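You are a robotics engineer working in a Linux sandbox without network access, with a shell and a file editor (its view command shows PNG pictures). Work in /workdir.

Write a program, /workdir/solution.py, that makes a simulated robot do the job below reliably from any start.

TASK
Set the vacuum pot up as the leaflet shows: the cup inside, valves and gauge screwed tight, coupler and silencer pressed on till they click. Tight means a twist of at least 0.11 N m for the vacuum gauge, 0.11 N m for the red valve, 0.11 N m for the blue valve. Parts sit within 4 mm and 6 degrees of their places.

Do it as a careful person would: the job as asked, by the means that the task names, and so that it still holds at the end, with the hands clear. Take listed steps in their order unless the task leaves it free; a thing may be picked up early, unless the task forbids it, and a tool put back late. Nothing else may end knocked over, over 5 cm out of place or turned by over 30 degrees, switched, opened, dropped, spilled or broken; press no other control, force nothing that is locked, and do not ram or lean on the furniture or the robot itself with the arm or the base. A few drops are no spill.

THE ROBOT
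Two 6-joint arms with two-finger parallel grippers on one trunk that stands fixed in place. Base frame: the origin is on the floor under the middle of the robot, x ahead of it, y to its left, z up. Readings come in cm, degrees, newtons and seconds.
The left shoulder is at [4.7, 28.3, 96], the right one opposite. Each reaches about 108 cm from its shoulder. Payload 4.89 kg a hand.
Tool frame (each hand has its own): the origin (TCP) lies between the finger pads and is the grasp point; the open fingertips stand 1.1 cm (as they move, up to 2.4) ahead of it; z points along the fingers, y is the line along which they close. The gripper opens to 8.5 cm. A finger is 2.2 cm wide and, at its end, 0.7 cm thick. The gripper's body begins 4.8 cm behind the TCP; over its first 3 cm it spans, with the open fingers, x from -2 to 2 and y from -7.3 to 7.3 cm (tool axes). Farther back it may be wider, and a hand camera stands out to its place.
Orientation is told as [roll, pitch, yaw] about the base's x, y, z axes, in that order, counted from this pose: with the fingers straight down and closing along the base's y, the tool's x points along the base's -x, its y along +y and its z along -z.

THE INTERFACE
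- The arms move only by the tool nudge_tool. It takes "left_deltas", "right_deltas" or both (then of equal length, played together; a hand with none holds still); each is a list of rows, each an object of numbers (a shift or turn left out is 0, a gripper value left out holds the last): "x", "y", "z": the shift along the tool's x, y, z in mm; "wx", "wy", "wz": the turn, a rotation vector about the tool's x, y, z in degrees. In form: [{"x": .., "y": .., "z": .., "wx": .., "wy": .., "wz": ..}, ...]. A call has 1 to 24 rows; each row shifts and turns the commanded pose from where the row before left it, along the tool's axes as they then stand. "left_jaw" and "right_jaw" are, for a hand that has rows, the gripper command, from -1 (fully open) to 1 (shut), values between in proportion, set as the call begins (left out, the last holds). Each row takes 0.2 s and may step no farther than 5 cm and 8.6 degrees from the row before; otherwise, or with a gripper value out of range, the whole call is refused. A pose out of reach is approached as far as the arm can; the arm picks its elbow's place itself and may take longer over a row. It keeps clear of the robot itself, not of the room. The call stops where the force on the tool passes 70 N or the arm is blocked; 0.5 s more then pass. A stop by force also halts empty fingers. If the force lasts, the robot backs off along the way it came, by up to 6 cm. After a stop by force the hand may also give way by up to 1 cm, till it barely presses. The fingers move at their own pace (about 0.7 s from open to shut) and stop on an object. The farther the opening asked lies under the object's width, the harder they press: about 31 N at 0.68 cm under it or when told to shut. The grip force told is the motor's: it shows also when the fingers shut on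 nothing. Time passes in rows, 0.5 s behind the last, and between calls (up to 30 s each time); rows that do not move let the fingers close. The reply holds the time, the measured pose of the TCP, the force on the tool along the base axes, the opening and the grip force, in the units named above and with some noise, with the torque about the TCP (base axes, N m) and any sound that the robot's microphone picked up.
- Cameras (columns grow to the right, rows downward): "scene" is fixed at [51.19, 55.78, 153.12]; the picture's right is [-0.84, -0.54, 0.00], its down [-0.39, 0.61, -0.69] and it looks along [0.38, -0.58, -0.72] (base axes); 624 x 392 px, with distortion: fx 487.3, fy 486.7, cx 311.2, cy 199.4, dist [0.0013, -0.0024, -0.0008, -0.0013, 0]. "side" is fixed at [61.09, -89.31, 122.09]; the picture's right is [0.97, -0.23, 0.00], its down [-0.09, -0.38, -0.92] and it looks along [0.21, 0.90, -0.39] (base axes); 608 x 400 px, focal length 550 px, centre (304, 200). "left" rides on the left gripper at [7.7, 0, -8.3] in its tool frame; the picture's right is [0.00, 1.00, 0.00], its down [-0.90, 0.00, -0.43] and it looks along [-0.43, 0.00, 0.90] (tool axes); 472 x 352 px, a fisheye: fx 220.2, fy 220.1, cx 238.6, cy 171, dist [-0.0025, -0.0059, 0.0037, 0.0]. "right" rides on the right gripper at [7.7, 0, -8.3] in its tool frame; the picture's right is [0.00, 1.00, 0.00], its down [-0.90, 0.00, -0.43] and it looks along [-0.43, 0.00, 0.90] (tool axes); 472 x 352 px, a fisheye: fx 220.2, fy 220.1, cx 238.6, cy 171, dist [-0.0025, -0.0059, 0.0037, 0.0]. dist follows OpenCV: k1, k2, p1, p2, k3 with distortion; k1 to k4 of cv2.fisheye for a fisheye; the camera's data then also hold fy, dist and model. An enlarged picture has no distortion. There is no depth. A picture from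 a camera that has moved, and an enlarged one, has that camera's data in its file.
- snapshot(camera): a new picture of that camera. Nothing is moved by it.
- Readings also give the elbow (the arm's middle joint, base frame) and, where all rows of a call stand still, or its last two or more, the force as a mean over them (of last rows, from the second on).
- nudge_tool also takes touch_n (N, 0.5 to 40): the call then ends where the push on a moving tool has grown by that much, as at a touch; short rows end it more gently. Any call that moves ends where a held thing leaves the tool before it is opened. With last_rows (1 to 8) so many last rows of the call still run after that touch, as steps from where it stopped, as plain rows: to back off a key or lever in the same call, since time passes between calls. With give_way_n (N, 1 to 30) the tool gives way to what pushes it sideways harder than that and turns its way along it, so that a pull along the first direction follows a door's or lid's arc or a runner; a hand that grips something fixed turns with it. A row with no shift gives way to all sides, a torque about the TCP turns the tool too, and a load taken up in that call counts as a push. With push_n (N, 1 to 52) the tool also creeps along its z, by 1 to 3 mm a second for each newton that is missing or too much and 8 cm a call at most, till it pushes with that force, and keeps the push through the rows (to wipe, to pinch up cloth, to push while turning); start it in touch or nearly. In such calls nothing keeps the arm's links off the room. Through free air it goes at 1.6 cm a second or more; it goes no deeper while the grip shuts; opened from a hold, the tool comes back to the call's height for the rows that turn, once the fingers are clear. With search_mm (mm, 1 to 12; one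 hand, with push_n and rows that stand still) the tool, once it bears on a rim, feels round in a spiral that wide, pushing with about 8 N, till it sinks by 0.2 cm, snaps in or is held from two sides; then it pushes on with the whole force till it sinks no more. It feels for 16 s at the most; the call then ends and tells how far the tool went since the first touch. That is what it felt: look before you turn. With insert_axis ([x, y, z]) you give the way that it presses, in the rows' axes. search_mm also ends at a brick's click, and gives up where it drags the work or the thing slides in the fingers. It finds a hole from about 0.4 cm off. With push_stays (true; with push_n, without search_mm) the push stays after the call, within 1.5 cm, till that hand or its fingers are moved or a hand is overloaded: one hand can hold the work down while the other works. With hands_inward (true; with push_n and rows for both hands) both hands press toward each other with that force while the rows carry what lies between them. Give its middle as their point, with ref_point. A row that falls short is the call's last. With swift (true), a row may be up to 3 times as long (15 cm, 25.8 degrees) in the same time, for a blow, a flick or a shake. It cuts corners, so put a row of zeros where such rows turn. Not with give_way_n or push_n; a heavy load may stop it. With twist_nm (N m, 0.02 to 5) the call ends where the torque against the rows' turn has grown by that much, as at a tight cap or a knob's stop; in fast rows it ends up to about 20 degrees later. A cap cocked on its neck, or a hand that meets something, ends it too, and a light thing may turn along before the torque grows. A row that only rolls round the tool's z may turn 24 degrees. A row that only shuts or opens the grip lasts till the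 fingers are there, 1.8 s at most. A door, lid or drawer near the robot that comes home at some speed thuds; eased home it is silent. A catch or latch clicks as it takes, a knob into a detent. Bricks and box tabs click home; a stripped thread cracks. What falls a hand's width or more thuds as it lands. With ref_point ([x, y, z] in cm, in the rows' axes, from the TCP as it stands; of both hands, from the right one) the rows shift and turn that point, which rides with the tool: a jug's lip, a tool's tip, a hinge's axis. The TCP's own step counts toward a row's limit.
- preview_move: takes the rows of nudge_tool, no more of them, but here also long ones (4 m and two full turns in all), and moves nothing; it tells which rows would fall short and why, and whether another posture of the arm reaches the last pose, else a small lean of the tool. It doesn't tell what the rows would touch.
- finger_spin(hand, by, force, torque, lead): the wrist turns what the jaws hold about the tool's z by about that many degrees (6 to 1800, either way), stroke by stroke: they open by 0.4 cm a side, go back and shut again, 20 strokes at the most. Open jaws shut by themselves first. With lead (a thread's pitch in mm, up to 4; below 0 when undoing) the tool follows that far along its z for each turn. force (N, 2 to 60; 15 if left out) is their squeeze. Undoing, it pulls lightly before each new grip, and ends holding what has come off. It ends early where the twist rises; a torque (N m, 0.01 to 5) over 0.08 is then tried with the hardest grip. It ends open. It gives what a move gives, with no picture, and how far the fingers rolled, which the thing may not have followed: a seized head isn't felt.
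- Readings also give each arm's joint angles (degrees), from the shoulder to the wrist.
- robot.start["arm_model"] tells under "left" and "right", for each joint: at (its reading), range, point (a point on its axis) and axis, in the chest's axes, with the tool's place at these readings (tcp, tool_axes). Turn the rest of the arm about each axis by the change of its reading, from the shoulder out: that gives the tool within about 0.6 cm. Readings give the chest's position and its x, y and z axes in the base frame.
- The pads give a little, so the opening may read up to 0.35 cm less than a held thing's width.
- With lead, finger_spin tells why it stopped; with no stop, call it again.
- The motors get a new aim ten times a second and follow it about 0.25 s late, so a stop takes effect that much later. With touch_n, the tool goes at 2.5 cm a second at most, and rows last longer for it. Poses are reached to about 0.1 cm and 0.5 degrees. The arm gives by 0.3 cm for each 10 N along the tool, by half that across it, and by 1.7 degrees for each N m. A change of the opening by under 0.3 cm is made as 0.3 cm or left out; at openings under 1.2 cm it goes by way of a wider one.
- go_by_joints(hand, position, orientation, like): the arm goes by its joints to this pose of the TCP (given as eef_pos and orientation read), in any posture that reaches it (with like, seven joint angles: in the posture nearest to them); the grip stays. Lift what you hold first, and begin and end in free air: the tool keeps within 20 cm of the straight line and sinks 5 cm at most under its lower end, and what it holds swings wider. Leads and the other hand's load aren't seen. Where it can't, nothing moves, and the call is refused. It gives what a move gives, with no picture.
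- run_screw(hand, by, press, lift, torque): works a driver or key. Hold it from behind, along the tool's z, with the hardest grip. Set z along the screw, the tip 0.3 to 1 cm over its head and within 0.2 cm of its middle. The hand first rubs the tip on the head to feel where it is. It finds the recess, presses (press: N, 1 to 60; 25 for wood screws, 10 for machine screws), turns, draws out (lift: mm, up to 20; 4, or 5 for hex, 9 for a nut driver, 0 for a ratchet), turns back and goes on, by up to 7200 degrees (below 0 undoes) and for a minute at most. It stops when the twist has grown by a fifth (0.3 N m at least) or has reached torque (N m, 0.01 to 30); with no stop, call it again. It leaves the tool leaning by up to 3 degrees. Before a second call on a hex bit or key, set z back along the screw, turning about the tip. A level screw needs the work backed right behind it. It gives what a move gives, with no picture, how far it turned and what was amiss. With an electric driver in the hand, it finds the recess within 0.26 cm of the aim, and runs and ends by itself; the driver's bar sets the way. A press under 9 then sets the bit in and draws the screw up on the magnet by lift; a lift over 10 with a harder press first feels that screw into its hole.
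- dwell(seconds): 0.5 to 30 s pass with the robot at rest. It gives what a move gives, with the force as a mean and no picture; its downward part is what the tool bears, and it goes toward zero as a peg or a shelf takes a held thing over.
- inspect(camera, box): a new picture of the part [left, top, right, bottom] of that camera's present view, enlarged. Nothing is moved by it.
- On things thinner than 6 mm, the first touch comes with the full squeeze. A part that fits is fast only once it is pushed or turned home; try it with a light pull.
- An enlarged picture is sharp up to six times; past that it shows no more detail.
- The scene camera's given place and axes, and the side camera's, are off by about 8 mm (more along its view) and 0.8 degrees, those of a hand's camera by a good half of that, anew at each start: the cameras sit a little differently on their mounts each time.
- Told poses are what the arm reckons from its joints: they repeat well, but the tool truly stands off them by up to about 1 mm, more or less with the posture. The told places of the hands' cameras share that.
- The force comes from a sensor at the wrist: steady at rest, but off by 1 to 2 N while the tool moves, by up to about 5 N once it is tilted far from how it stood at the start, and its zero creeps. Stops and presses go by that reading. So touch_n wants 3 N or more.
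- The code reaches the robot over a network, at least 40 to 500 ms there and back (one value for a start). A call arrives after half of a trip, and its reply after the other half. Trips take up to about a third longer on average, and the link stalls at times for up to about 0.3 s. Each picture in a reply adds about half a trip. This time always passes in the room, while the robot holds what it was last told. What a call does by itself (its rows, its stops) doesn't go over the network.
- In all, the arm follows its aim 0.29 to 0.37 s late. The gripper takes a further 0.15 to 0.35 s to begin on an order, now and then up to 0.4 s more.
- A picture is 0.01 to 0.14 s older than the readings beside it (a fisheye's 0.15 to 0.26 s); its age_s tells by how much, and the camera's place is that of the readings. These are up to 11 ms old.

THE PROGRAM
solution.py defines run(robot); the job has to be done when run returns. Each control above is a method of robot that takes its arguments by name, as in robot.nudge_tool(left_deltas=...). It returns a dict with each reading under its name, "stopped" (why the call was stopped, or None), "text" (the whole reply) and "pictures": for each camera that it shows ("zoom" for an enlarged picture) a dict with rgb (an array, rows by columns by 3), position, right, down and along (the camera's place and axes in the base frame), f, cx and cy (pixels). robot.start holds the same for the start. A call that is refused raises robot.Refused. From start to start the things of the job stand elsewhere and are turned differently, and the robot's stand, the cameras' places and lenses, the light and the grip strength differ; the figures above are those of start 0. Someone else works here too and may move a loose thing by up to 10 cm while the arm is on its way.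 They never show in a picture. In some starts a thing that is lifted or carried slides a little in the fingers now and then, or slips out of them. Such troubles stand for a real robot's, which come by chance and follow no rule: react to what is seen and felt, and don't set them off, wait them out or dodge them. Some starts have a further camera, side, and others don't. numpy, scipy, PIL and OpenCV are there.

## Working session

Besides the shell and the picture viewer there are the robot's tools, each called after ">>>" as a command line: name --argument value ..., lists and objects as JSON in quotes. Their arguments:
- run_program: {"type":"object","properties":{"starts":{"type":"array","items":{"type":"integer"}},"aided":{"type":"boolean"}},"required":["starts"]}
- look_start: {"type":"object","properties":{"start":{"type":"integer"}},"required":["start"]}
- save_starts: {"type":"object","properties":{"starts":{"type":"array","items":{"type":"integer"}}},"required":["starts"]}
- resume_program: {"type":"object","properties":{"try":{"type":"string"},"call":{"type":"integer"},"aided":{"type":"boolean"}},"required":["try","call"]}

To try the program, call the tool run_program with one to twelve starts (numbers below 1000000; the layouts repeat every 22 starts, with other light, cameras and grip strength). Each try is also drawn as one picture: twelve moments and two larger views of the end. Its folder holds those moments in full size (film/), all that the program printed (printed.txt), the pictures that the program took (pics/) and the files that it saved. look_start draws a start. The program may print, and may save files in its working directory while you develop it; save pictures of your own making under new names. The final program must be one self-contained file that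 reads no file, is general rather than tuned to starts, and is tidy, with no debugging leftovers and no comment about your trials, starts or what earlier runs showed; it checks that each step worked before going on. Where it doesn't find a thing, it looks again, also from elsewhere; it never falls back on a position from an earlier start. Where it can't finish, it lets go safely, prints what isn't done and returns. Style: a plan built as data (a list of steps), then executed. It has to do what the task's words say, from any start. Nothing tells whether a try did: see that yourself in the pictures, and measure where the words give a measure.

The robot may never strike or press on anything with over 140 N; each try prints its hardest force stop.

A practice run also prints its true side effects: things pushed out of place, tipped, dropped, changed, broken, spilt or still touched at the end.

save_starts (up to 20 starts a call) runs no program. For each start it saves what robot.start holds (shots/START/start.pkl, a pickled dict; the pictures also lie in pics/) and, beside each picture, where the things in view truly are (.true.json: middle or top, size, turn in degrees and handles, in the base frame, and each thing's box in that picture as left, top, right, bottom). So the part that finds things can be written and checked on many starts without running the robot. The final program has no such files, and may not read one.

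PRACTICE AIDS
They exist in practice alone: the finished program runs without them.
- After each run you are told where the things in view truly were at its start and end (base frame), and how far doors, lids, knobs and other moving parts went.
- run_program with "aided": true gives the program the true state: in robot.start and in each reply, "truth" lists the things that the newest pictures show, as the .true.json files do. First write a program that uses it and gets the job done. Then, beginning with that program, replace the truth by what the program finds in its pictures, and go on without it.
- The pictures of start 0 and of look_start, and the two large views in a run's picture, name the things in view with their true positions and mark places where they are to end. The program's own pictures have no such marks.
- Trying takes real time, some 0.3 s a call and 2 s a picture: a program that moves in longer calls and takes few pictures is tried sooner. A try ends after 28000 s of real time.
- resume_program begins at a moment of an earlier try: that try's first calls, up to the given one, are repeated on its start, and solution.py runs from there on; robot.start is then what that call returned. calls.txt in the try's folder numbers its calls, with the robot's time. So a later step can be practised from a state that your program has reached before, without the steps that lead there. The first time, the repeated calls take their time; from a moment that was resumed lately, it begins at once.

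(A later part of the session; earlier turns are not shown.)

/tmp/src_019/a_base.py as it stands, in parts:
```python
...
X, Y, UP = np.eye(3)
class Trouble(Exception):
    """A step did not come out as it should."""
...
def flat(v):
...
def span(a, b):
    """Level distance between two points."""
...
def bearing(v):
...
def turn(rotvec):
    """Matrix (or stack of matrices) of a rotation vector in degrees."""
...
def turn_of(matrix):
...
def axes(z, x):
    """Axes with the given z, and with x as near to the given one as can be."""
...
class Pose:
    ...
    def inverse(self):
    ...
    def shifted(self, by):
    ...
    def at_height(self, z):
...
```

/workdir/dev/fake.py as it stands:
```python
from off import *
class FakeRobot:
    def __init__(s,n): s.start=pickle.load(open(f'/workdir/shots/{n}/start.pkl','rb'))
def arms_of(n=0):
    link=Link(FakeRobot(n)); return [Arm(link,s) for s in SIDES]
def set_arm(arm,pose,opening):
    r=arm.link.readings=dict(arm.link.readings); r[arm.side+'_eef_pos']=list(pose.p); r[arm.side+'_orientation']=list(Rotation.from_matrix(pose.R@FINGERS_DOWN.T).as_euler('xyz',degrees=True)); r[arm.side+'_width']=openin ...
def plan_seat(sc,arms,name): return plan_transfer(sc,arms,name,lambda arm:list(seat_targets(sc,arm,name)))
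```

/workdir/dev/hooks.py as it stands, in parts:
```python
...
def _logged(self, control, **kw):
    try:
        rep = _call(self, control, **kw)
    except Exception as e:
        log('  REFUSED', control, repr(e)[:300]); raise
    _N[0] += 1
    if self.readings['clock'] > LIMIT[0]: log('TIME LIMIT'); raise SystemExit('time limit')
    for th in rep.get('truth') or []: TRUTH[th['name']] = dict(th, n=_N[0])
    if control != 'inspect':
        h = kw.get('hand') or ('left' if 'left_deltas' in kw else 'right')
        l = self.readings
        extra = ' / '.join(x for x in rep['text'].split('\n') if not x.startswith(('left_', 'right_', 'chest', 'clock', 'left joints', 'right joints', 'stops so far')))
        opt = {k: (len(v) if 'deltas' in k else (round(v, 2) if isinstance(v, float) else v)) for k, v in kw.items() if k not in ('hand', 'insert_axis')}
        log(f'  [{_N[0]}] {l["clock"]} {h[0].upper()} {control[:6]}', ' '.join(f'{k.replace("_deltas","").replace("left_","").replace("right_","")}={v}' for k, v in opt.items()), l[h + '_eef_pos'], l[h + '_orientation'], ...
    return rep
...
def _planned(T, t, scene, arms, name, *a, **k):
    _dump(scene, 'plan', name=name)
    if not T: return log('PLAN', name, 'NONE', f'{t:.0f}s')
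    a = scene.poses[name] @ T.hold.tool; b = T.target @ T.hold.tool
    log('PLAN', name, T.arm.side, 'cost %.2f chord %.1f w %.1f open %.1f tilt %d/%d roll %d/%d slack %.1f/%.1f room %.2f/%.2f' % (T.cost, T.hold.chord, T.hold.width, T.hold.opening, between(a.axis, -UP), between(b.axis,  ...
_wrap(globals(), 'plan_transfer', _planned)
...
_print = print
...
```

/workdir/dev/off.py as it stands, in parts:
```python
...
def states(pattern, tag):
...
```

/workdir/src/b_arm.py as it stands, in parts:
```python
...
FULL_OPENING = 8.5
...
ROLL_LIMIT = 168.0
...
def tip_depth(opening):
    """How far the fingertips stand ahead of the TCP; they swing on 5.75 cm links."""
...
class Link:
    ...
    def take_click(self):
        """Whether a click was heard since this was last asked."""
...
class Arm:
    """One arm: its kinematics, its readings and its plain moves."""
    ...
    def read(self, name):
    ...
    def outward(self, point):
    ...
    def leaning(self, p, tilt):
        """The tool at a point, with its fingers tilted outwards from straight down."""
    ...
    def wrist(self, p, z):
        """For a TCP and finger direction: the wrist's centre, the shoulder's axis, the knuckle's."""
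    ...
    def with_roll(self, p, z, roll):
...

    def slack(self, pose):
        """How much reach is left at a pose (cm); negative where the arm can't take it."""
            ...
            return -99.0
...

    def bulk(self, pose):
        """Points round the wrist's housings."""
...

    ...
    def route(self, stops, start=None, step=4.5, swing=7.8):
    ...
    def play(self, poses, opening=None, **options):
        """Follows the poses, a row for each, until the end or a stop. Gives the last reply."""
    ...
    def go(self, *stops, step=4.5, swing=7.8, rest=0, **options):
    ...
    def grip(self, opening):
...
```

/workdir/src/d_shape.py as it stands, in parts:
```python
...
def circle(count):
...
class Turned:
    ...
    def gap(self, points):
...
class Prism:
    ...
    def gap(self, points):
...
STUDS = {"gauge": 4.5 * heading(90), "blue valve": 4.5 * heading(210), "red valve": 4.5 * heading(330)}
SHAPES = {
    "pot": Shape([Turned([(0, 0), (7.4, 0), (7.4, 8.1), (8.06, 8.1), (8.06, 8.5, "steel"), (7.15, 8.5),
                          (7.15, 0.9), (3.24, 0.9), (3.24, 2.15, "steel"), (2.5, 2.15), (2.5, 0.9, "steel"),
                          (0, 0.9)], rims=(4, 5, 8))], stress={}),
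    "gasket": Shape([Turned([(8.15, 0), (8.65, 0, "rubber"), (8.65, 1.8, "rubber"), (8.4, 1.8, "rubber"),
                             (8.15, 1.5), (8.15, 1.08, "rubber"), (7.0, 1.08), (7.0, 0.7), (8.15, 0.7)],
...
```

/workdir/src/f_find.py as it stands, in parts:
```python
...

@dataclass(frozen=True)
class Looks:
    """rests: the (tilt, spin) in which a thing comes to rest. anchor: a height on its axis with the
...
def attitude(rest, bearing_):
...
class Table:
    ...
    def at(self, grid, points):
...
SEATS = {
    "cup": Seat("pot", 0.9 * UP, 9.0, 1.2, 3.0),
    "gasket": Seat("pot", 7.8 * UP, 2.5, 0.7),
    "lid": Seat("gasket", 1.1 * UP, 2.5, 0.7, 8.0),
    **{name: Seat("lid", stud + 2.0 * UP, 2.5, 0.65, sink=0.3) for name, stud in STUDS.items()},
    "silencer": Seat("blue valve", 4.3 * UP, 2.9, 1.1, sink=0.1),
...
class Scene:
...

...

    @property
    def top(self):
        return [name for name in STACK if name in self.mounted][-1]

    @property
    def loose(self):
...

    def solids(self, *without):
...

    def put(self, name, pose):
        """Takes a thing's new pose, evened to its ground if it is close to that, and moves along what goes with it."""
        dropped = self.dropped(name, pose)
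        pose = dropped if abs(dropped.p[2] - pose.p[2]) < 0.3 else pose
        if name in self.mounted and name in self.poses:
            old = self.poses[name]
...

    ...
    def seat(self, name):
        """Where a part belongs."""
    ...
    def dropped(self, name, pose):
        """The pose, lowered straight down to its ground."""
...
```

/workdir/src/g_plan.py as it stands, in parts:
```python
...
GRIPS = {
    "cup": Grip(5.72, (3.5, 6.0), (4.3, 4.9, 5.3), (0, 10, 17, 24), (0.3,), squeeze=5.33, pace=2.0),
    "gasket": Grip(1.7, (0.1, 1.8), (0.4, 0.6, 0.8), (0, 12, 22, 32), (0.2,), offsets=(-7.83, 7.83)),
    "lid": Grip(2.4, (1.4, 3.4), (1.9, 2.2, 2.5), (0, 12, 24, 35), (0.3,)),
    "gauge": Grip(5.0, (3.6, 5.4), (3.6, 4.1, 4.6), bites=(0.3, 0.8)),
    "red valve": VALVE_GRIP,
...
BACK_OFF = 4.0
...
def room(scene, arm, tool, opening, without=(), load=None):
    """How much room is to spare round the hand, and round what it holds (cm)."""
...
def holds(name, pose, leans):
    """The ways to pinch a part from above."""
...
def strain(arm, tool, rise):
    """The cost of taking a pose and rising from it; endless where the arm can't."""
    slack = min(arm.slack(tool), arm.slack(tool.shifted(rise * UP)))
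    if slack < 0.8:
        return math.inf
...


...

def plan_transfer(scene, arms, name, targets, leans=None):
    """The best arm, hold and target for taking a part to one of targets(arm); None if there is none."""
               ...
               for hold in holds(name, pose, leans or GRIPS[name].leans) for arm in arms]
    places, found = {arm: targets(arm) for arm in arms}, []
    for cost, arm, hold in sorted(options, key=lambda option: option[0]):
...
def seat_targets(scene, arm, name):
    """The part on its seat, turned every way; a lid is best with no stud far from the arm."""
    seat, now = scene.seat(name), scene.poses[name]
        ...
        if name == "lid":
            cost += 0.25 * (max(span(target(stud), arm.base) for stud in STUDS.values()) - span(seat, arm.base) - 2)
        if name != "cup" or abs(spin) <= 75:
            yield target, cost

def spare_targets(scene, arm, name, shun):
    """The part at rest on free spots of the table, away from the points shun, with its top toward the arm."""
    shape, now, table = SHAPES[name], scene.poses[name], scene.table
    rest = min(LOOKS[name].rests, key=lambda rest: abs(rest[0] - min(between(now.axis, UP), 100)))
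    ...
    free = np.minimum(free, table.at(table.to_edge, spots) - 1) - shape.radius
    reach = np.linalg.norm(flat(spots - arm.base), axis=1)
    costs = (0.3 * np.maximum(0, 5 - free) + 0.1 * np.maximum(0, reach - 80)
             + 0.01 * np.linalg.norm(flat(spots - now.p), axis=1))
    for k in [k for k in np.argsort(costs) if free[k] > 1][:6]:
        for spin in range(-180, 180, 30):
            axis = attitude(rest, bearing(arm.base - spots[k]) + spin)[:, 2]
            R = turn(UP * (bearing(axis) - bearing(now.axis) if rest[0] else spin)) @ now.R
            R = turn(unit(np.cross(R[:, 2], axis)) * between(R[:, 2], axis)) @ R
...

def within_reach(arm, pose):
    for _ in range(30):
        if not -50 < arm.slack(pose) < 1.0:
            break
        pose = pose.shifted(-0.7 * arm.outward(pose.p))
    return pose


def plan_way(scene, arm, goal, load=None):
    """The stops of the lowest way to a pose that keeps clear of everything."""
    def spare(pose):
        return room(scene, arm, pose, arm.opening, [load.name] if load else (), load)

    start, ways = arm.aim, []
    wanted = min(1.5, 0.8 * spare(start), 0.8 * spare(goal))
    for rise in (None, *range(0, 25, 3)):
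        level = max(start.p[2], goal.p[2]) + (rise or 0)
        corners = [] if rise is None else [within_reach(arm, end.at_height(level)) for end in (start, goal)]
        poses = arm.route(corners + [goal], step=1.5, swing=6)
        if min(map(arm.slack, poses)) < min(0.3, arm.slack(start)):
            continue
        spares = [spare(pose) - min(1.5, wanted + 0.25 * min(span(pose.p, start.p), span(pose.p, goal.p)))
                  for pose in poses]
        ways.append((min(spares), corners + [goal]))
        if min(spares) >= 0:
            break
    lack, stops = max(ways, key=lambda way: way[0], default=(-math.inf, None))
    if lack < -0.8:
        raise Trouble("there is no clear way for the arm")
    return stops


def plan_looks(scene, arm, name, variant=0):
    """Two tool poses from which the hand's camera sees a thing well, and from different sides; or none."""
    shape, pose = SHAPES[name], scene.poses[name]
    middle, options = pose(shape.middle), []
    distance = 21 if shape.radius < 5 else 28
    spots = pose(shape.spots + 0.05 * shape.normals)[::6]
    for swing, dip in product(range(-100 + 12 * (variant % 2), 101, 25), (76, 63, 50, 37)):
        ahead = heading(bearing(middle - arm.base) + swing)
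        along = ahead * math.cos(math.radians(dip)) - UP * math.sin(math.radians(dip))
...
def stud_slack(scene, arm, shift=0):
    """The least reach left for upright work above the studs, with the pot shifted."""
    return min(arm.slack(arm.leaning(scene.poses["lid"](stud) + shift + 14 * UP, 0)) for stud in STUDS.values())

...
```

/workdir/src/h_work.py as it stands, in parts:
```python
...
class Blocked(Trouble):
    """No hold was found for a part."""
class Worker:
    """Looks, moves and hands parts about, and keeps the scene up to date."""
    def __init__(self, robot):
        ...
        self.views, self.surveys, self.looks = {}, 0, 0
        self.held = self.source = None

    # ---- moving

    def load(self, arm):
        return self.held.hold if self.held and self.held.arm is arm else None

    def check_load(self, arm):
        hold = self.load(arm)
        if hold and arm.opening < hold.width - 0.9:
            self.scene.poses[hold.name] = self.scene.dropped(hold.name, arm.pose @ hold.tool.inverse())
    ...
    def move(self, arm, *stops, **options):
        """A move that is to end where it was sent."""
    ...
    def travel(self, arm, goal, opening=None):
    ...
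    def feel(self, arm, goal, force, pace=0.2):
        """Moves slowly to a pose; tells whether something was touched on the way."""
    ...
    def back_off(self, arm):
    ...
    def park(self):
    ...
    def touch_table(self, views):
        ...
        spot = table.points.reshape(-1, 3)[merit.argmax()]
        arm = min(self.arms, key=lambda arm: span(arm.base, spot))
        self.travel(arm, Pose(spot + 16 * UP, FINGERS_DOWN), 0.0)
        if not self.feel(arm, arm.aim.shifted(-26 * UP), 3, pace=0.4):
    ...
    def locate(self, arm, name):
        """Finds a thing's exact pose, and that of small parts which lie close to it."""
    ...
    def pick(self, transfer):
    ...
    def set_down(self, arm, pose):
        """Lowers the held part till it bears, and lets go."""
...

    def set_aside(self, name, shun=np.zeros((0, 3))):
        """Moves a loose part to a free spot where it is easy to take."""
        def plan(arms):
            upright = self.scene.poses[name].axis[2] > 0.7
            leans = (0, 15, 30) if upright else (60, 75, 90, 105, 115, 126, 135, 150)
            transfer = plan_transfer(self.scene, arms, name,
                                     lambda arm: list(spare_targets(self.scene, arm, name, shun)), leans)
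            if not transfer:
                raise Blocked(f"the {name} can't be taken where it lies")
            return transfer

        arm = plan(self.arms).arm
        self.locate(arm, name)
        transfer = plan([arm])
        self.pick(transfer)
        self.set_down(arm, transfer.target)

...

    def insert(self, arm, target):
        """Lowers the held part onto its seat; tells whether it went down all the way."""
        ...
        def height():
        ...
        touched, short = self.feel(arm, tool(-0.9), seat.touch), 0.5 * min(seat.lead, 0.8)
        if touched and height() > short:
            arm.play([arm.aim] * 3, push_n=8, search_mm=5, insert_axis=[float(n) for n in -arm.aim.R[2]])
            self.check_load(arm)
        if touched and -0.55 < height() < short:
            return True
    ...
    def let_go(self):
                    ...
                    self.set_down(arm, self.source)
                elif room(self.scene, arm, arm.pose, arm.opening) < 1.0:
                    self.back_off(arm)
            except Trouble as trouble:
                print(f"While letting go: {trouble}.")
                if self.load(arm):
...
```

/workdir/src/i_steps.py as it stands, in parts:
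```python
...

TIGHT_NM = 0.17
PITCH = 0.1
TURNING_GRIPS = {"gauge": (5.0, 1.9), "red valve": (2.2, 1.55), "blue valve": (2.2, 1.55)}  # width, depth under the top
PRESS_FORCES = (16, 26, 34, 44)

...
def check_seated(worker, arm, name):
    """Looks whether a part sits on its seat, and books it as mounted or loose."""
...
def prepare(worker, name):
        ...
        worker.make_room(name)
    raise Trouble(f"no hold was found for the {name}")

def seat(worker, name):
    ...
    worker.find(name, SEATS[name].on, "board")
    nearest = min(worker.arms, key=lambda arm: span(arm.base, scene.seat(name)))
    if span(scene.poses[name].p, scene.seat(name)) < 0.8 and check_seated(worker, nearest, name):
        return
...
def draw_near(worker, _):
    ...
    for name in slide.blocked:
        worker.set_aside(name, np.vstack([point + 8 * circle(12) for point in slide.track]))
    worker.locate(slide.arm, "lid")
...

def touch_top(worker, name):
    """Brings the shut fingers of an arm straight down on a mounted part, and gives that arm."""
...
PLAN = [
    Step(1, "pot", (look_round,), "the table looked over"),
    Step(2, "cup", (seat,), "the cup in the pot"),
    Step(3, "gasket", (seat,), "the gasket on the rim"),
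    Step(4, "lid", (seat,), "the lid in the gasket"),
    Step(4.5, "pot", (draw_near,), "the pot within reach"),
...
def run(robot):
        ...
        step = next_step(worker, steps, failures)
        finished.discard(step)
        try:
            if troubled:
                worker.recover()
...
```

View /tmp/a.png

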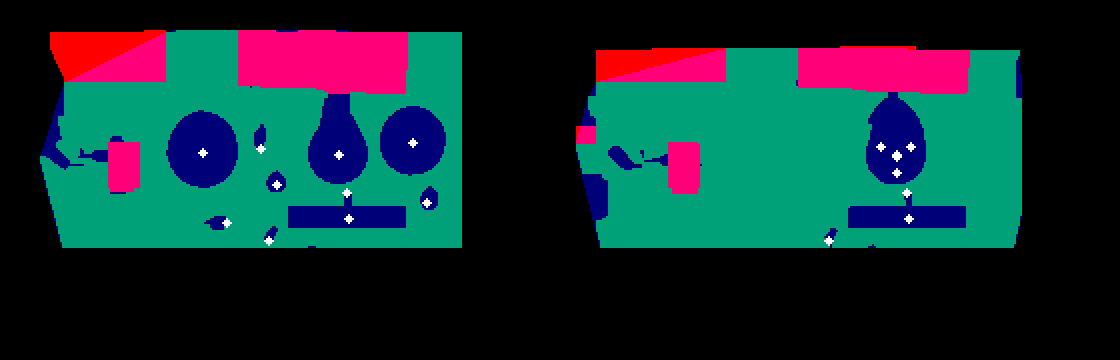

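```bash
cd /workdir; cp -r src /tmp/src_021; python - <<'E'
import re
def sub(f, a, b):
    s = open(f).read(); assert s.count(a) == 1, (f, a[:60], s.count(a)); open(f, 'w').write(s.replace(a, b))
def between(f, a, b, new):
    s = open(f).read(); i = s.index(a); j = s.index(b, i); open(f, 'w').write(s[:i] + new + s[j:])

between('src/b_arm.py', '    def slack(self, pose):', '    def bulk(', '''    def reach(self, pose):
        """How much reach is left at a pose (cm)."""
        centre, across, knuckle = self.wrist(pose.p, pose.axis)
        return self.upper + self.fore - np.linalg.norm(np.cross(centre - self.knuckle * knuckle - self.base, across))

    def slack(self, pose):
        """The reach left, or less near the ends of the wrist's ranges; negative where the arm can't take the pose."""
        sideways = np.sign(self.offset) * self.wrist(pose.p, pose.axis)[1] @ pose.axis
        return min(self.reach(pose), 0.3 * (ROLL_LIMIT - abs(self.roll(pose))), 30 * (0.84 - abs(sideways - 0.07)))

''')
sub('src/b_arm.py', '''    @property
    def force(self):
        return np.array(self.read("wrist_force"), float)
''', '''    @property
    def twist(self):
        """The torque on the tool about the upright."""
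        return self.read("moment")[2]
''')
sub('src/f_find.py', '''        pose = dropped if abs(dropped.p[2] - pose.p[2]) < 0.3 else pose
''', '''        if abs(dropped.p[2] - pose.p[2]) < 0.3 or pose(SHAPES[name].hull)[:, 2].min() < self.table.height:
            pose = dropped
''')
sub('src/g_plan.py', '''    """The cost of taking a pose and rising from it; endless where the arm can't."""
    slack = min(arm.slack(tool), arm.slack(tool.shifted(rise * UP)))
''', '''    """The cost of taking a pose, rising and backing off from it; endless where the arm can't."""
    slack = min(arm.slack(tool), arm.slack(tool.shifted(rise * UP)), arm.reach(tool.shifted(-BACK_OFF * tool.axis)) + 1)
''')
between('src/g_plan.py', 'def plan_transfer(', '    places, found =', '''def plan_transfer(scene, arms, name, targets, whim, leans=None):
    """The best arm, hold and target for taking a part to one of targets(arm); None if there is none.

    whim() is added to the cost of each hold, so that another try can differ from one that failed."""
    pose = scene.poses[name]
    options = [(0.6 * max(0, 1.8 - hold.chord) + strain(arm, pose @ hold.tool, 2.5) + whim(), arm, replace(hold))
               for hold in holds(name, pose, leans or GRIPS[name].leans) for arm in arms]
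''')
sub('src/g_plan.py', '''    """The part on its seat, turned every way; a lid is best with no stud far from the arm."""''',
    '''    """The part on its seat, turned every way. A lid is best with its blue stud toward the arm: no stud is then
    far away, and the level hand that brings the silencer has room."""''')
sub('src/g_plan.py', '''            cost += 0.25 * (max(span(target(stud), arm.base) for stud in STUDS.values()) - span(seat, arm.base) - 2)
''', '''            cost += between(target.R @ STUDS["blue valve"], -arm.outward(seat) - X) / 60
''')
between('src/g_plan.py', 'def spare_targets(', '    shape, now, table', '''def spare_targets(scene, name, shun, taker):
    """The part at rest on free spots of the table, away from the points shun, handy for the arm that takes it next."""
''')
sub('src/g_plan.py', '''    reach = np.linalg.norm(flat(spots - arm.base), axis=1)
    costs = (0.3 * np.maximum(0, 5 - free) + 0.1 * np.maximum(0, reach - 80)
             + 0.01 * np.linalg.norm(flat(spots - now.p), axis=1))
    for k in [k for k in np.argsort(costs) if free[k] > 1][:6]:
        for spin in range(-180, 180, 30):
            axis = attitude(rest, bearing(arm.base - spots[k]) + spin)[:, 2]
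''', '''    reach = np.linalg.norm(flat(spots - taker.base), axis=1)
    costs = (0.3 * np.maximum(0, 5 - free) + 0.15 * np.maximum(0, reach - 84)
             + 0.02 * np.linalg.norm(flat(spots - now.p), axis=1))
    for k in [k for k in np.argsort(costs) if free[k] > 1][:18:2]:
        for spin in range(-180, 180, 30):
            axis = attitude(rest, bearing(taker.base - spots[k]) + spin)[:, 2]
''')
between('src/g_plan.py', 'def within_reach(', 'def plan_looks(', '''def within_reach(arm, pose):
    for _ in range(30):
        if arm.reach(pose) > 1.0:
            break
        pose = pose.shifted(-0.7 * arm.outward(pose.p))
    return pose


def ways(arm, start, goal):
    """The stops of ways between two poses: straight, then ever higher, then by way of an easy pose."""
    yield [goal]
    for easy, rise in chain(product([False], range(0, 25, 3)), product([True], (0, 6, 12))):
        first, last = (end.at_height(max(start.p[2], goal.p[2]) + rise) for end in (start, goal))
        yield [within_reach(arm, corner) for corner in (first, *[arm.leaning(last.p, 20)] * easy, last)] + [goal]


def best_way(scene, arm, start, goal, load, count=None):
    """The first way that keeps clear of everything, or else the best: its room to spare and its stops."""
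    def spare(pose):
        return room(scene, arm, pose, arm.opening, [load.name] if load else (), load)

    def excess(pose):
        return spare(pose) - min(1.5, wanted + 0.25 * min(span(pose.p, start.p), span(pose.p, goal.p)))

    wanted, best = min(1.5, 0.8 * spare(start), 0.8 * spare(goal)), (-math.inf, None)
    for stops in islice(ways(arm, start, goal), count):
        poses = arm.route(stops, start, step=1.5, swing=6)
        if min(map(arm.slack, poses)) >= min(0.3, arm.slack(start) - 0.2, arm.slack(goal) - 0.2):
            best = max(best, (min(map(excess, poses)), stops), key=lambda way: way[0])
        if best[0] >= 0:
            break
    return best


def porches(scene, arm, goal, load):
    """Poses low beside the pot, and away from the table's edge, from which a load may climb to a pose."""
    start, table = arm.aim, scene.table
    swings = [start.R, max((turn(UP * spin) @ start.R for spin in range(0, 360, 10)), key=lambda R: np.vdot(R, goal.R))]
    spots = np.vstack([start.p] + [flat(scene.poses["pot"].p) + UP * start.p[2] + r * circle(16) for r in (16, 19, 23)])
    costs = (np.linalg.norm(spots - start.p, axis=1) + 1.5 * np.linalg.norm(spots - goal.p, axis=1)
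             + 2 * np.maximum(0, 18 - table.at(table.to_edge, spots)))
    for k, R, rise in product(np.argsort(costs)[:12], swings[::-1], (0, 3)):
        porch = Pose(spots[k] + rise * UP, R)
        if arm.slack(porch.shifted(6 * UP)) > 1 and room(scene, arm, porch, arm.opening, [load.name], load) > 1.5:
            yield porch


def plan_way(scene, arm, goal, load=None):
    """The stops of the lowest clear way to a pose. A load stays low over the table till it is beside the pot."""
    for porch in islice(porches(scene, arm, goal, load), 8) if load and goal.p[2] > arm.aim.p[2] + 5 else ():
        spare, stops = best_way(scene, arm, arm.aim, porch, load, 4)
        if spare >= 0:
            spare, climb = best_way(scene, arm, porch, goal, load, 4)
            if spare >= 0:
                return stops + climb
    spare, stops = best_way(scene, arm, arm.aim, goal, load)
    if spare < -0.8:
        raise Trouble("there is no clear way for the arm")
    return stops


''')
sub('src/g_plan.py', "return min(arm.slack(arm.leaning(scene.poses[\"lid\"](stud) + shift + 14 * UP, 0))", "return min(arm.reach(arm.leaning(scene.poses[\"lid\"](stud) + shift + 14 * UP, 0))")

f = 'src/h_work.py'
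sub(f, '''        self.held = self.source = None

''', '''        self.held = self.source = None
        self.chance, self.setbacks = np.random.default_rng(0), 0

    def whim(self):
        return 0.6 * self.setbacks * self.chance.random()

    def nearest(self, point):
        return min(self.arms, key=lambda arm: span(arm.base, point))

''')
sub(f, "        arm = min(self.arms, key=lambda arm: span(arm.base, spot))\n", "        arm = self.nearest(spot)\n")
between(f, '    def set_aside(', '    def insert(', '''    def set_aside(self, name, shun, taker):
        """Moves a loose part to a free spot, away from the points shun, where it is easy to take for that arm."""
        def plan(arms):
            upright = self.scene.poses[name].axis[2] > 0.7
            leans = (0, 15, 30) if upright else (60, 75, 90, 105, 115, 126, 135, 150)
            targets = list(spare_targets(self.scene, name, shun, taker))
            transfer = plan_transfer(self.scene, arms, name, lambda _: targets, self.whim, leans)
            if not transfer:
                raise Blocked(f"the {name} can't be taken where it lies")
            return transfer

        arm = plan(self.arms).arm
        self.locate(arm, name)
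        transfer = plan([arm])
        self.pick(transfer)
        self.set_down(arm, transfer.target)

    def make_room(self, name):
        """Sets a part aside that can't be taken straight to its seat, or else its nearest neighbour."""
        poses, taker = self.scene.poses, self.nearest(self.scene.seat(name))
        for other in sorted(self.scene.loose, key=lambda other: span(poses[other].p, poses[name].p)):
            if span(poses[other].p, poses[name].p) < 9 + SHAPES[other].radius:
                try:
                    return self.set_aside(other, poses[name](SHAPES[name].hull), taker)
                except Blocked:
                    continue
        raise Trouble(f"the {name} can't be taken where it lies")

''')
sub(f, '''        if touched and height() > short:
            arm.play([arm.aim] * 3, push_n=8''', '''        if touched and height() > short:
            touched = self.feel(arm, tool(-0.9), 5, pace=0.1)
        if touched and height() > short:
            arm.play([arm.aim] * 3, push_n=8''')
sub(f, '''                elif room(self.scene, arm, arm.pose, arm.opening) < 1.0:
                    self.back_off(arm)''', '''                elif room(self.scene, arm, arm.pose, arm.opening) < 1.0:
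                    if arm.read("gripper_force") > 5 and arm.opening > 0.3:
                        arm.grip(arm.opening + 1.2)
                    self.back_off(arm)''')

f = 'src/i_steps.py'
between(f, 'TIGHT_NM =', 'PRESS_FORCES', '''TIGHT_NM = 0.2
TURNING_GRIPS = {  # the width gripped, the opening that clears all round, the fingertips' level
    "gauge": (5.0, 6.2, 3.5), "red valve": (2.1, 4.3, 2.6), "blue valve": (2.1, 4.3, 2.6)}
''')
between(f, '''    def plan(arms):
        return plan_transfer(worker.scene''', '''    raise Trouble(f"no hold was found''', '''    def plan(arms):
        return plan_transfer(scene, arms, name, lambda arm: list(seat_targets(scene, arm, name)), worker.whim)

    scene = worker.scene
    for _ in range(3):
        transfer = plan(worker.arms)
        arm = transfer.arm if transfer else worker.nearest(scene.poses[name].p)
        worker.locate(arm, SEATS[name].on)
        worker.locate(arm, name)
        transfer = plan([arm]) or plan([other for other in worker.arms if other is not arm])
        if transfer:
            return transfer
        worker.make_room(name)
''')
sub(f, '''    nearest = min(worker.arms, key=lambda arm: span(arm.base, scene.seat(name)))
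    if span(scene.poses[name].p, scene.seat(name)) < 0.8 and check_seated(worker, nearest, name):''',
'''    place = scene.seat(name)
    if span(scene.poses[name].p, place) < 0.8 and check_seated(worker, worker.nearest(place), name):''')
sub(f, "for point in slide.track]))", "for point in slide.track]), slide.arm)")
between(f, 'def touch_top(', '@dataclass(frozen=True)\nclass Step', '''def stroke(arm, end, opening):
    """Turns a gripped fitting to a pose, or in small steps once it resists. Lets go, and gives the twist reached."""
    idle = arm.twist
    if arm.go(end, twist_nm=0.05)["stopped"]:
        for _ in range(16):
            arm.play([arm.aim @ Pose(np.zeros(3), turn(3 * UP))] * 3)
            if arm.twist - idle > TIGHT_NM + 0.03 or arm.roll(arm.aim) > ROLL_LIMIT:
                break
    loaded = arm.twist
    arm.grip(opening)
    return loaded - arm.twist


def tighten(worker, name):
    """Screws a fitting down by half turns, with the pads always clear of a valve's lever, until the twist is there."""
    def start():
        roll = arm.roll(Pose(point, axes(-UP, lever))) % 180 - 180 if SHAPES[name].keyed else -90
        return arm.with_roll(point, -UP, np.clip(roll, 3 - ROLL_LIMIT, ROLL_LIMIT - 183))

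    scene = worker.scene
    if name in scene.home:
        return
    arm = worker.nearest(scene.poses[name].p)
    if worker.looker is not arm:
        worker.locate(arm, name)
    width, opening, level = TURNING_GRIPS[name]
    point, lever = scene.poses[name].p + UP * (level + tip_depth(width)), scene.poses[name].R[:, 0]
    worker.travel(arm, within_reach(arm, start().shifted(BACK_OFF * UP)), opening)
    if worker.feel(arm, start(), 5, pace=0.35):
        raise Trouble(f"the fingers met something on their way round the {name}")
    for _ in range(10):
        worker.move(arm, start())
        if abs(arm.grip(0) - width) > 0.7:
            break
        before = arm.pose
        twist = stroke(arm, arm.with_roll(before.p - 0.08 * UP, -UP, arm.roll(before) + 180), opening)
        lever = arm.pose.R @ before.R.T @ lever
        if twist > TIGHT_NM - 0.03:
            scene.home.add(name)
            break
    arm.grip(opening)
    worker.back_off(arm)
    if not check_seated(worker, arm, name) or name not in scene.home:
        raise Trouble(f"the {name} did not get tight")


def press(worker, name):
    """Presses a part down on its nipple with the shut fingers until it clicks."""
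    scene = worker.scene
    if name in scene.home:
        return
    point = scene.poses[name].p + UP * (SHAPES[name].height + tip_depth(0))
    options = [(strain(arm, tool, 1.0) + tilt + 2 * max(0, 1 - room(scene, arm, tool, 0, [name])), arm, tool)
               for arm, tilt, spin in product(worker.arms, (0, 2, 4), range(-90, 91, 15))
               for tool in [arm.leaning(point, tilt) @ Pose(np.zeros(3), turn(UP * spin))]]
    cost, arm, tool = min(options, key=lambda option: option[0])
    if cost == math.inf:
        raise Trouble(f"the {name} is out of reach")
    worker.travel(arm, within_reach(arm, tool.shifted(2 * UP)), 0.0)
    worker.move(arm, tool.shifted(0.8 * UP))
    if not worker.feel(arm, tool.shifted(-0.9 * UP), 3, pace=0.1):
        raise Trouble(f"the {name} was not felt under the fingers")
    for force in PRESS_FORCES:
        arm.play([arm.aim] * 3, push_n=force)
        if worker.link.take_click():
            scene.home.add(name)
            break
    worker.move(arm, within_reach(arm, arm.aim.shifted(2.5 * UP)), step=1.0)
    if not check_seated(worker, arm, name) or name not in scene.home:
        raise Trouble(f"the {name} did not click on")


''')
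sub(f, '''        finished.discard(step)
''', '''        finished.discard(step)
        worker.setbacks = failures[step]
''')
E
grep -n "\.force\b" src/*.py; grep -h "press\|push_n=" runs/021_start[2367]/log.txt | grep -v search_mm | sed 's/ M \[[^]]*\]//' | cut -c1-200 | head -24
```

```text
  [380] 1207.7 R nudge_ right=3 push_n=16 [80.45, -14.64, 95.82] [0.0, -0.3, 5.4] F [-0.1, -0.6, 16.0] w 0.0 30.8 | 
  [381] 1209.2 R nudge_ right=3 push_n=26 [80.42, -14.63, 95.71] [0.1, -0.4, 5.4] F [-1.2, 0.0, 22.9] w 0.0 30.8 | heard: snap
  [429] 1324.0 R nudge_ right=3 push_n=16 [86.71, -9.88, 94.82] [0.3, -0.5, 7.0] F [-0.3, -1.2, 14.8] w 0.0 31.0 | 
  [430] 1325.4 R nudge_ right=3 push_n=26 [86.69, -9.88, 94.72] [0.3, -0.7, 7.0] F [-1.7, -1.5, 24.8] w 0.0 31.2 | heard: snap
  [392] 1215.6 L nudge_ left=3 push_n=16 [80.36, 1.76, 95.68] [0.1, -0.4, -13.3] F [-1.0, 0.9, 16.0] w 0.0 29.4 | 
  [393] 1217.0 L nudge_ left=3 push_n=26 [80.31, 1.8, 95.57] [0.1, -0.5, -13.3] F [-2.9, 2.6, 24.1] w 0.0 29.6 | heard: snap
  [612] 1620.9 R nudge_ right=3 push_n=16 [81.31, -5.77, 94.64] [-0.1, -0.4, 10.5] F [-0.8, 0.8, 13.6] w 0.0 29.7 | heard: snap
  [379] 1183.7 R nudge_ right=3 push_n=16 [85.68, -3.47, 94.78] [0.5, -2.3, 10.8] F [-0.7, -1.8, 14.4] w 0.0 32.8 | 
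  [380] 1185.2 R nudge_ right=3 push_n=26 [85.68, -3.48, 94.65] [0.5, -2.5, 10.8] F [-0.9, -2.1, 24.6] w 0.0 32.5 | heard: snap
  [426] 1290.6 R nudge_ right=3 push_n=16 [79.21, -7.73, 95.76] [-0.1, -0.1, 9.9] F [-1.3, -0.9, 14.9] w 0.0 32.9 | 
  [427] 1292.1 R nudge_ right=3 push_n=26 [79.15, -7.75, 95.66] [-0.1, -0.2, 9.9] F [-3.6, -2.4, 24.2] w 0.0 32.8 | heard: snap
  [522] 1660.1 L nudge_ left=3 push_n=16 [81.49, 32.24, 95.9] [-0.1, 0.1, 7.7] F [-1.7, -0.1, 14.9] w 0.0 20.8 | 
  [523] 1661.8 L nudge_ left=3 push_n=26 [81.44, 32.24, 95.8] [-0.1, 0.0, 7.7] F [-5.4, 0.1, 24.9] w 0.0 20.9 | heard: snap
```

```bash
cd /workdir; python - <<'E'
def sub(f, a, b):
    s = open(f).read(); assert s.count(a) == 1, (f, a[:60], s.count(a)); open(f, 'w').write(s.replace(a, b))
sub('src/i_steps.py', '''    arm = worker.nearest(scene.poses[name].p)
    if worker.looker is not arm:
        worker.locate(arm, name)
    width, opening, level = TURNING_GRIPS[name]
    point, lever = scene.poses[name].p + UP * (level + tip_depth(width)), scene.poses[name].R[:, 0]
''', '''    pose, (width, opening, level) = scene.poses[name], TURNING_GRIPS[name]
    point = flat(pose(SHAPES[name].middle)) + UP * (pose.p[2] + level + tip_depth(width))
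    arm, lever = worker.nearest(point), pose.R[:, 0]
''')
E
cd dev; cat > dry.py <<'E'
"""Dry run of the whole plan with instant, exact moves. usage: dry.py run:n[:seed] ..."""
from fake import *
import traceback
VERB = '-v' in sys.argv
class Dry:
    class Refused(Exception): pass
    def __init__(s): s.start = FakeRobot(0).start
def play(arm, poses, opening=None, **o):
    W.rows += len(poses)
    for a, b in zip([arm.aim] + poses, poses):
        assert np.linalg.norm(a.p - b.p) <= 5 and np.linalg.norm(turn_of(a.R.T @ b.R)) <= 8.6, 'row too long'
        if arm.slack(b) < -0.2: print('   SLACK', round(arm.slack(b), 1), [f.name for f in traceback.extract_stack()[-7:-1]])
        h = W.load(arm)
        if h and (b @ h.tool.inverse()).p[2] > 82.5: W.high += 1
    w = arm.opening if opening is None else opening
    if opening is not None and W.width and opening < W.width: w = W.width
    stop = None; end = poses[-1]; f = [x.name for x in traceback.extract_stack()[-5:-1]]
    if 'feel' in f and ('insert' in f or 'press' in f): stop = 'touch'; end = end.shifted(0.9 * UP)
    if 'feel' in f and 'set_down' in f: stop = 'touch'; end = end.shifted(3 * UP)
    set_arm(arm, end, w); r = arm.link.readings; r[arm.side + '_gripper_force'] = 30 * (opening is None or w > opening)
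    if 'twist_nm' in o:
        W.strokes += 1
        if W.strokes % 3 == 0: r[arm.side + '_moment'] = [0, 0, .3]
    elif opening: r[arm.side + '_moment'] = [0, 0, 0]
    if 'push_n' in o: arm.link.clicked = True
    return dict(stopped=stop, text='')
Arm.play = play
def examine(w, arm, name, *along):
    for arm in sorted(w.arms, key=lambda o: o is not arm):
        tools = plan_looks(w.scene, arm, name, 0)
        if tools: break
    else: raise Trouble('no look')
    for t in tools: w.travel(arm, t, FULL_OPENING)
    return w.scene.poses[name]
Worker.examine = examine; Worker.confirm = lambda *a: None; Worker.look_in_hand = lambda *a: False; Worker.survey = lambda w: w.park()
_pick = Worker.pick
def pick(w, T):
    w.width = T.hold.width; a = w.scene.poses[T.hold.name] @ T.hold.tool; b = T.target @ T.hold.tool
    w.notes.append(f'{T.hold.name[:3]}{T.arm.side[0].upper()}{T.cost:.1f}' + ('' if span(T.target.p, w.scene.seat(T.hold.name)) < 1 else '(aside)'))
    if VERB: print('  ', w.notes[-1], 'tilt %d/%d' % (between(a.axis, -UP), between(b.axis, -UP)), w.scene.poses[T.hold.name].p.round(), T.target.p.round())
    _pick(w, T)
Worker.pick = pick
_pw = plan_way
def plan_way(scene, arm, goal, load=None):
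    t = time.time(); r = _pw(scene, arm, goal, load)
    if load and goal.p[2] > arm.aim.p[2] + 5:
        low = [s for s in r if s.p[2] < arm.aim.p[2] + 3.5]
        W.notes[-1] += '' if low else '!noporch'; W.cpu = max(W.cpu, time.time() - t)
        if VERB: print('     way', arm.aim.p.round(), *[s.p.round() for s in r], '%.1fs' % (time.time() - t))
    return r
def wrapstep(f, width):
    def g(w, name): w.width = width(name); return f(w, name)
    return g
PLAN[:] = [replace(s, actions=tuple({look_round: lambda *a: None, tighten: wrapstep(tighten, lambda n: TURNING_GRIPS[n][0]), press: wrapstep(press, lambda n: 0), draw_near: wrapstep(draw_near, lambda n: 2.4)}.get(a, a) for a in s.actions)) for s in PLAN]
_W = Worker; _print = print
def print(*a, **k):
    if not str(a[0]).startswith('Done'): _print('  ', *a, **k)
def shuffled(sc, seed):
    rng = np.random.default_rng(seed)
    if seed % 2:
        mirror = lambda p: Pose([p.p[0], -p.p[1], p.p[2]], turn(UP * -2 * bearing(p.axis if p.axis[2] < .9 else p.R[:, 0])) @ p.R)
        sc.poses = {k: mirror(p) for k, p in sc.poses.items()}
        for k, v in vars(sc.table).items():
            if k not in ('height', 'points'): setattr(sc.table, k, v[:, ::-1])
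    for name in ('gauge', 'red valve', 'blue valve', 'silencer', 'coupler', 'lid'):
        p = sc.poses[name]; m = p(SHAPES[name].middle)
        for _ in range(20):
            R = turn(UP * rng.uniform(0, 360)); q = Pose(m + R @ (p.p - m), R @ p.R)
            if gap(q(SHAPES[name].hull), sc.solids(name)).min() > 0.4: sc.poses[name] = q; break
for arg in [a for a in sys.argv[1:] if a != '-v']:
    run_, seed = (arg.split(':') + ['0'])[:2]
    sc = next(states(run_, 'update'))['scene']
    for k in list(sc.poses): sc.put(k, sc.poses[k])
    if int(seed): shuffled(sc, int(seed))
    W = _W(Dry()); W.scene = sc; W.rows = W.high = W.width = W.strokes = W.cpu = 0; W.notes = []; Worker = lambda r: W; t0 = time.time()
    run(Dry()); _print(arg, *W.notes, 'pot', sc.poses['pot'].p[:2].round(), f'rows {W.rows} high {W.high} waycpu {W.cpu:.1f} {time.time() - t0:.0f}s', flush=True)
E
export OMP_NUM_THREADS=1; timeout 500 python dry.py -v 021_start7 2>&1 | tail -40
```

```text
Done: the table looked over.
Trouble with the cup in the pot: the cup is not to be seen.
Trouble with the cup in the pot: the cup is not to be seen.
Trouble with the cup in the pot: the cup is not to be seen.
Trouble with the cup in the pot: the cup is not to be seen.
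Trouble with the cup in the pot: the cup is not to be seen.
Trouble with the cup in the pot: the cup is not to be seen.
NOT DONE: the cup in the pot.
NOT DONE: the gasket on the rim.
NOT DONE: the lid in the gasket.
NOT DONE: the pot within reach.
NOT DONE: the blue valve tight on the blue stud.
NOT DONE: the red valve tight on the red stud.
NOT DONE: the gauge tight on the black stud.
NOT DONE: the silencer clicked onto the blue valve.
NOT DONE: the coupler clicked onto the red valve.
021_start7 pot [92. -1.] rows 155 high 0 waycpu 0.0 0s
```

```bash
cd /workdir/dev; sed -i "s/^from fake import \*/exec(open('off.py').read()); exec(open('fake.py').read().replace('from off import *', ''))/" dry.py; export OMP_NUM_THREADS=1; timeout 500 python dry.py -v 021_start7 2>&1 | tail -40
```

```text
      cupR0.8 tilt 17/17 [72. 21. 74.] [92. -1. 75.]
        way [72. 21. 83.] [83. 12. 86.] [83. 12. 94.] [91. -2. 94.] [91. -2. 91.] 0.1s
      gasL1.7 tilt 12/12 [91. 23. 74.] [92. -1. 82.]
        way [90. 31. 79.] [90. 31. 79.] [90. 31. 90.] [91.  6. 90.] [91.  6. 87.] 0.2s
      lidR2.7 tilt 12/12 [ 90. -22.  74.] [92. -1. 83.]
        way [ 90. -22.  81.] [ 90. -22.  84.] [ 88. -20.  84.] [ 88. -20.  84.] [ 88. -20.  92.] [91. -2. 92.] [91. -2. 89.] 0.3s
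      redR0.6 tilt 25/65 [67. -8. 75.] [88. 22. 85.]
        way [ 69. -11.  79.] [ 69. -11.  82.] [83.  4. 82.] [83.  4. 79.] [83.  4. 94.] [87. 21. 94.] [87. 21. 91.] 0.3s
      bluL1.3 tilt 14/75 [76.  9. 75.] [83. 28. 85.]
        way [79. 10. 80.] [79. 10. 80.] [79. 10. 94.] [81. 28. 94.] [81. 28. 91.] 0.2s
      gauL0.0 tilt 0/0 [72.  5. 74.] [91. 30. 85.]
        way [72.  5. 81.] [85. 11. 84.] [85. 11. 98.] [91. 30. 98.] [91. 30. 92.] 0.2s
      couR1.2 tilt 4/84 [ 69. -22.  75.] [88. 22. 89.]
        way [ 70. -21.  80.] [75.  7. 83.] [75.  7. 97.] [87. 21. 97.] [87. 21. 94.] 0.2s
      silR2.7 tilt 12/84 [ 82. -21.  75.] [83. 28. 89.]
        way [ 81. -22.  80.] [85. 11. 80.] [83. 10. 96.] [82. 27. 96.] [82. 27. 93.] 0.3s
021_start7 cupR0.8 gasL1.7 lidR2.7 redR0.6 bluL1.3 gauL0.0 couR1.2 silR2.7 pot [88. 27.] rows 2260 high 266 waycpu 0.3 99s
```

```bash
cd /workdir; python - <<'E'
def sub(f, a, b):
    s = open(f).read(); assert s.count(a) == 1, (f, a[:60], s.count(a)); open(f, 'w').write(s.replace(a, b))
sub('src/g_plan.py', '''            spare, climb = best_way(scene, arm, porch, goal, load, 4)
''', '''            stops = stops[:-1] or stops
            spare, climb = best_way(scene, arm, stops[-1], goal, load, 4)
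''')
E
cd dev; export OMP_NUM_THREADS=1; (python dry.py 021_start{1,2,3,4} 021_start{5,6,7,8}:1 > /tmp/d1.txt 2>&1 &); timeout 570 python dry.py 021_start{5,6,8} 021_start{1,2,3,4}:1 > /tmp/d2.txt 2>&1; cat /tmp/d1.txt /tmp/d2.txt
```

```text
021_start1 cupR0.8 gasL1.7 lidR1.0 redR1.0 bluR1.6 gauL0.5 couR1.4!noporch silR2.1 pot [ 86. -26.] rows 2182 high 267 waycpu 0.2 81s
021_start2 cupR0.2 gasL2.0!noporch lidR0.5 redL1.2 bluL0.7(aside) bluL0.7 gauR0.0 couR2.0 silL2.1 pot [ 86. -25.] rows 2338 high 264 waycpu 0.3 126s
021_start3 cupR0.3 gasL1.6 lidR0.8 redR1.1 bluR0.5 gauL0.0 couR1.1 silR3.2 pot [77. -2.] rows 2046 high 242 waycpu 0.2 99s
021_start4 cupR0.5 gasL1.6 lidR1.0 redR0.7 bluL0.5 gauL0.0 couR1.2 silR2.2 pot [84. 17.] rows 2275 high 263 waycpu 0.5 99s
021_start5:1 cupR1.8 gasR2.1 lidL1.3 redR1.8!noporch bluR0.6 gauR0.1 couL1.3(aside) couR1.8 silL1.8(aside) silR2.6 pot [ 89. -38.] rows 2494 high 260 waycpu 0.2 147s
021_start5 cupL1.8 gasL2.0 lidR1.2 redL2.2!noporch bluL0.6 gauL0.0 couL3.5 silL2.7 pot [88. 38.] rows 2162 high 271 waycpu 0.7 134s
021_start6 cupR0.4 gasR1.5 lidR1.0 redL0.9 bluL0.5 gauR0.0 couR1.4 silR2.2 pot [ 83. -13.] rows 2151 high 246 waycpu 0.4 103s
021_start8 cupL1.1 gasL1.7!noporch lidR2.9 redL0.9 bluL2.0 gauL0.3 couL1.4 silR3.0!noporch pot [87. 36.] rows 2201 high 267 waycpu 0.3 116s
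021_start1:1 cupL0.8 gasR1.6 lidL0.8 redR0.8 bluL2.0 gauL0.5 couL1.4!noporch silL2.2 pot [86. 26.] rows 2133 high 276 waycpu 0.3 74s
   Trouble with the coupler clicked onto the red valve: the coupler can't be taken where it lies.
   Trouble with the coupler clicked onto the red valve: the coupler can't be taken where it lies.
   Trouble with the coupler clicked onto the red valve: the coupler can't be taken where it lies.
   Trouble with the coupler clicked onto the red valve: the coupler can't be taken where it lies.
   Trouble with the coupler clicked onto the red valve: the coupler can't be taken where it lies.
   Trouble with the coupler clicked onto the red valve: the coupler can't be taken where it lies.
   NOT DONE: the coupler clicked onto the red valve.
021_start2:1 cupL0.2 gasR2.0 lidL0.7 redR0.7 bluL3.3 gauL0.2 silR2.1 pot [86. 15.] rows 2231 high 239 waycpu 0.4 118s
```

```bash
cd /workdir/dev; sleep 200; tail -n 3 /tmp/d1.txt; cat > x.py <<'E'
import sys; sys.argv=sys.argv[:1]
exec(open('dry.py').read())
sc = next(states('021_start2', 'update'))['scene']
for k in list(sc.poses): sc.put(k, sc.poses[k])
shuffled(sc,1); p=sc.poses['coupler']; b=sc.poses['board']
print(p.p,p.axis,b.p,b.R[:,0], gap(p(SHAPES['coupler'].hull),[(SHAPES['board'],b)]).min(), sc.poses['pot'].p)
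arms=arms_of(0); from collections import Counter
for leans in [(0,20,35,45,55,65,75,85),(60, 75, 90, 105, 115, 126, 135, 150)]:
  r=[]
  for h in holds('coupler',p,leans):
    t=p@h.tool; r.append((round(room(sc,arms[0],t,h.width,['coupler']),2),round(room(sc,arms[0],t,h.width+.7),2),round(between(t.axis,-UP)),round(h.chord,1),h.tool.p.round(1)))
  print(len(r),sorted(r,key=lambda x:-min(x[:2]))[:4])
E
export OMP_NUM_THREADS=1; python x.py
```

```text
021_start6:1 cupL0.4 gasR1.4 lidL1.1 redR0.6 bluR0.7 gauL0.1 couL1.6 silR2.3 pot [83.  7.] rows 2115 high 239 waycpu 0.2 52s
021_start7:1 cupL0.8 gasR1.8 lidL1.1 redR1.5!noporch bluR0.8 gauR0.0 couR1.4 silL2.4 pot [ 87. -33.] rows 2158 high 270 waycpu 0.2 81s
021_start8:1 cupR1.1 gasR1.8 lidL2.1 redR0.7 bluR1.8 gauR0.3 couR1.2 silL2.8 pot [ 87. -36.] rows 2168 high 251 waycpu 0.3 76s
   [74.31  19.709 75.016] [ 0.091 -0.996  0.001] [70.342 17.005 74.104] [0.    1.    0.006] 0.48827344250533233 [86.284 14.701 74.038]
   702 [(np.float64(-0.28), np.float64(-0.28), 21, np.float64(1.0), array([-2.1,  0.6,  1. ])), (np.float64(-0.28), np.float64(-0.28), 5, np.float64(1.0), array([-2.3,  0. ,  1. ])), (np.float64(-0.28), np.float64(-0.28), 5, np.float64(1.0), array([-2.3,  0. ,  1. ])), (np.float64(-0.29), np.float64(-0.29), 16, np.float64(1.8), array([-2.1,  0.6,  1.7]))]
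   864 [(np.float64(-0.28), np.float64(-0.28), 21, np.float64(1.0), array([-2.1,  0.6,  1. ])), (np.float64(-0.27), np.float64(-0.28), 15, np.float64(1.4), array([-1.9,  0.5,  0.4])), (np.float64(-0.28), np.float64(-0.25), 29, np.float64(0.8), array([-2.1,  0.6,  0.5])), (np.float64(-0.3), np.float64(-0.3), 15, np.float64(1.4), array([-1.9,  0.5,  0.4]))]
```

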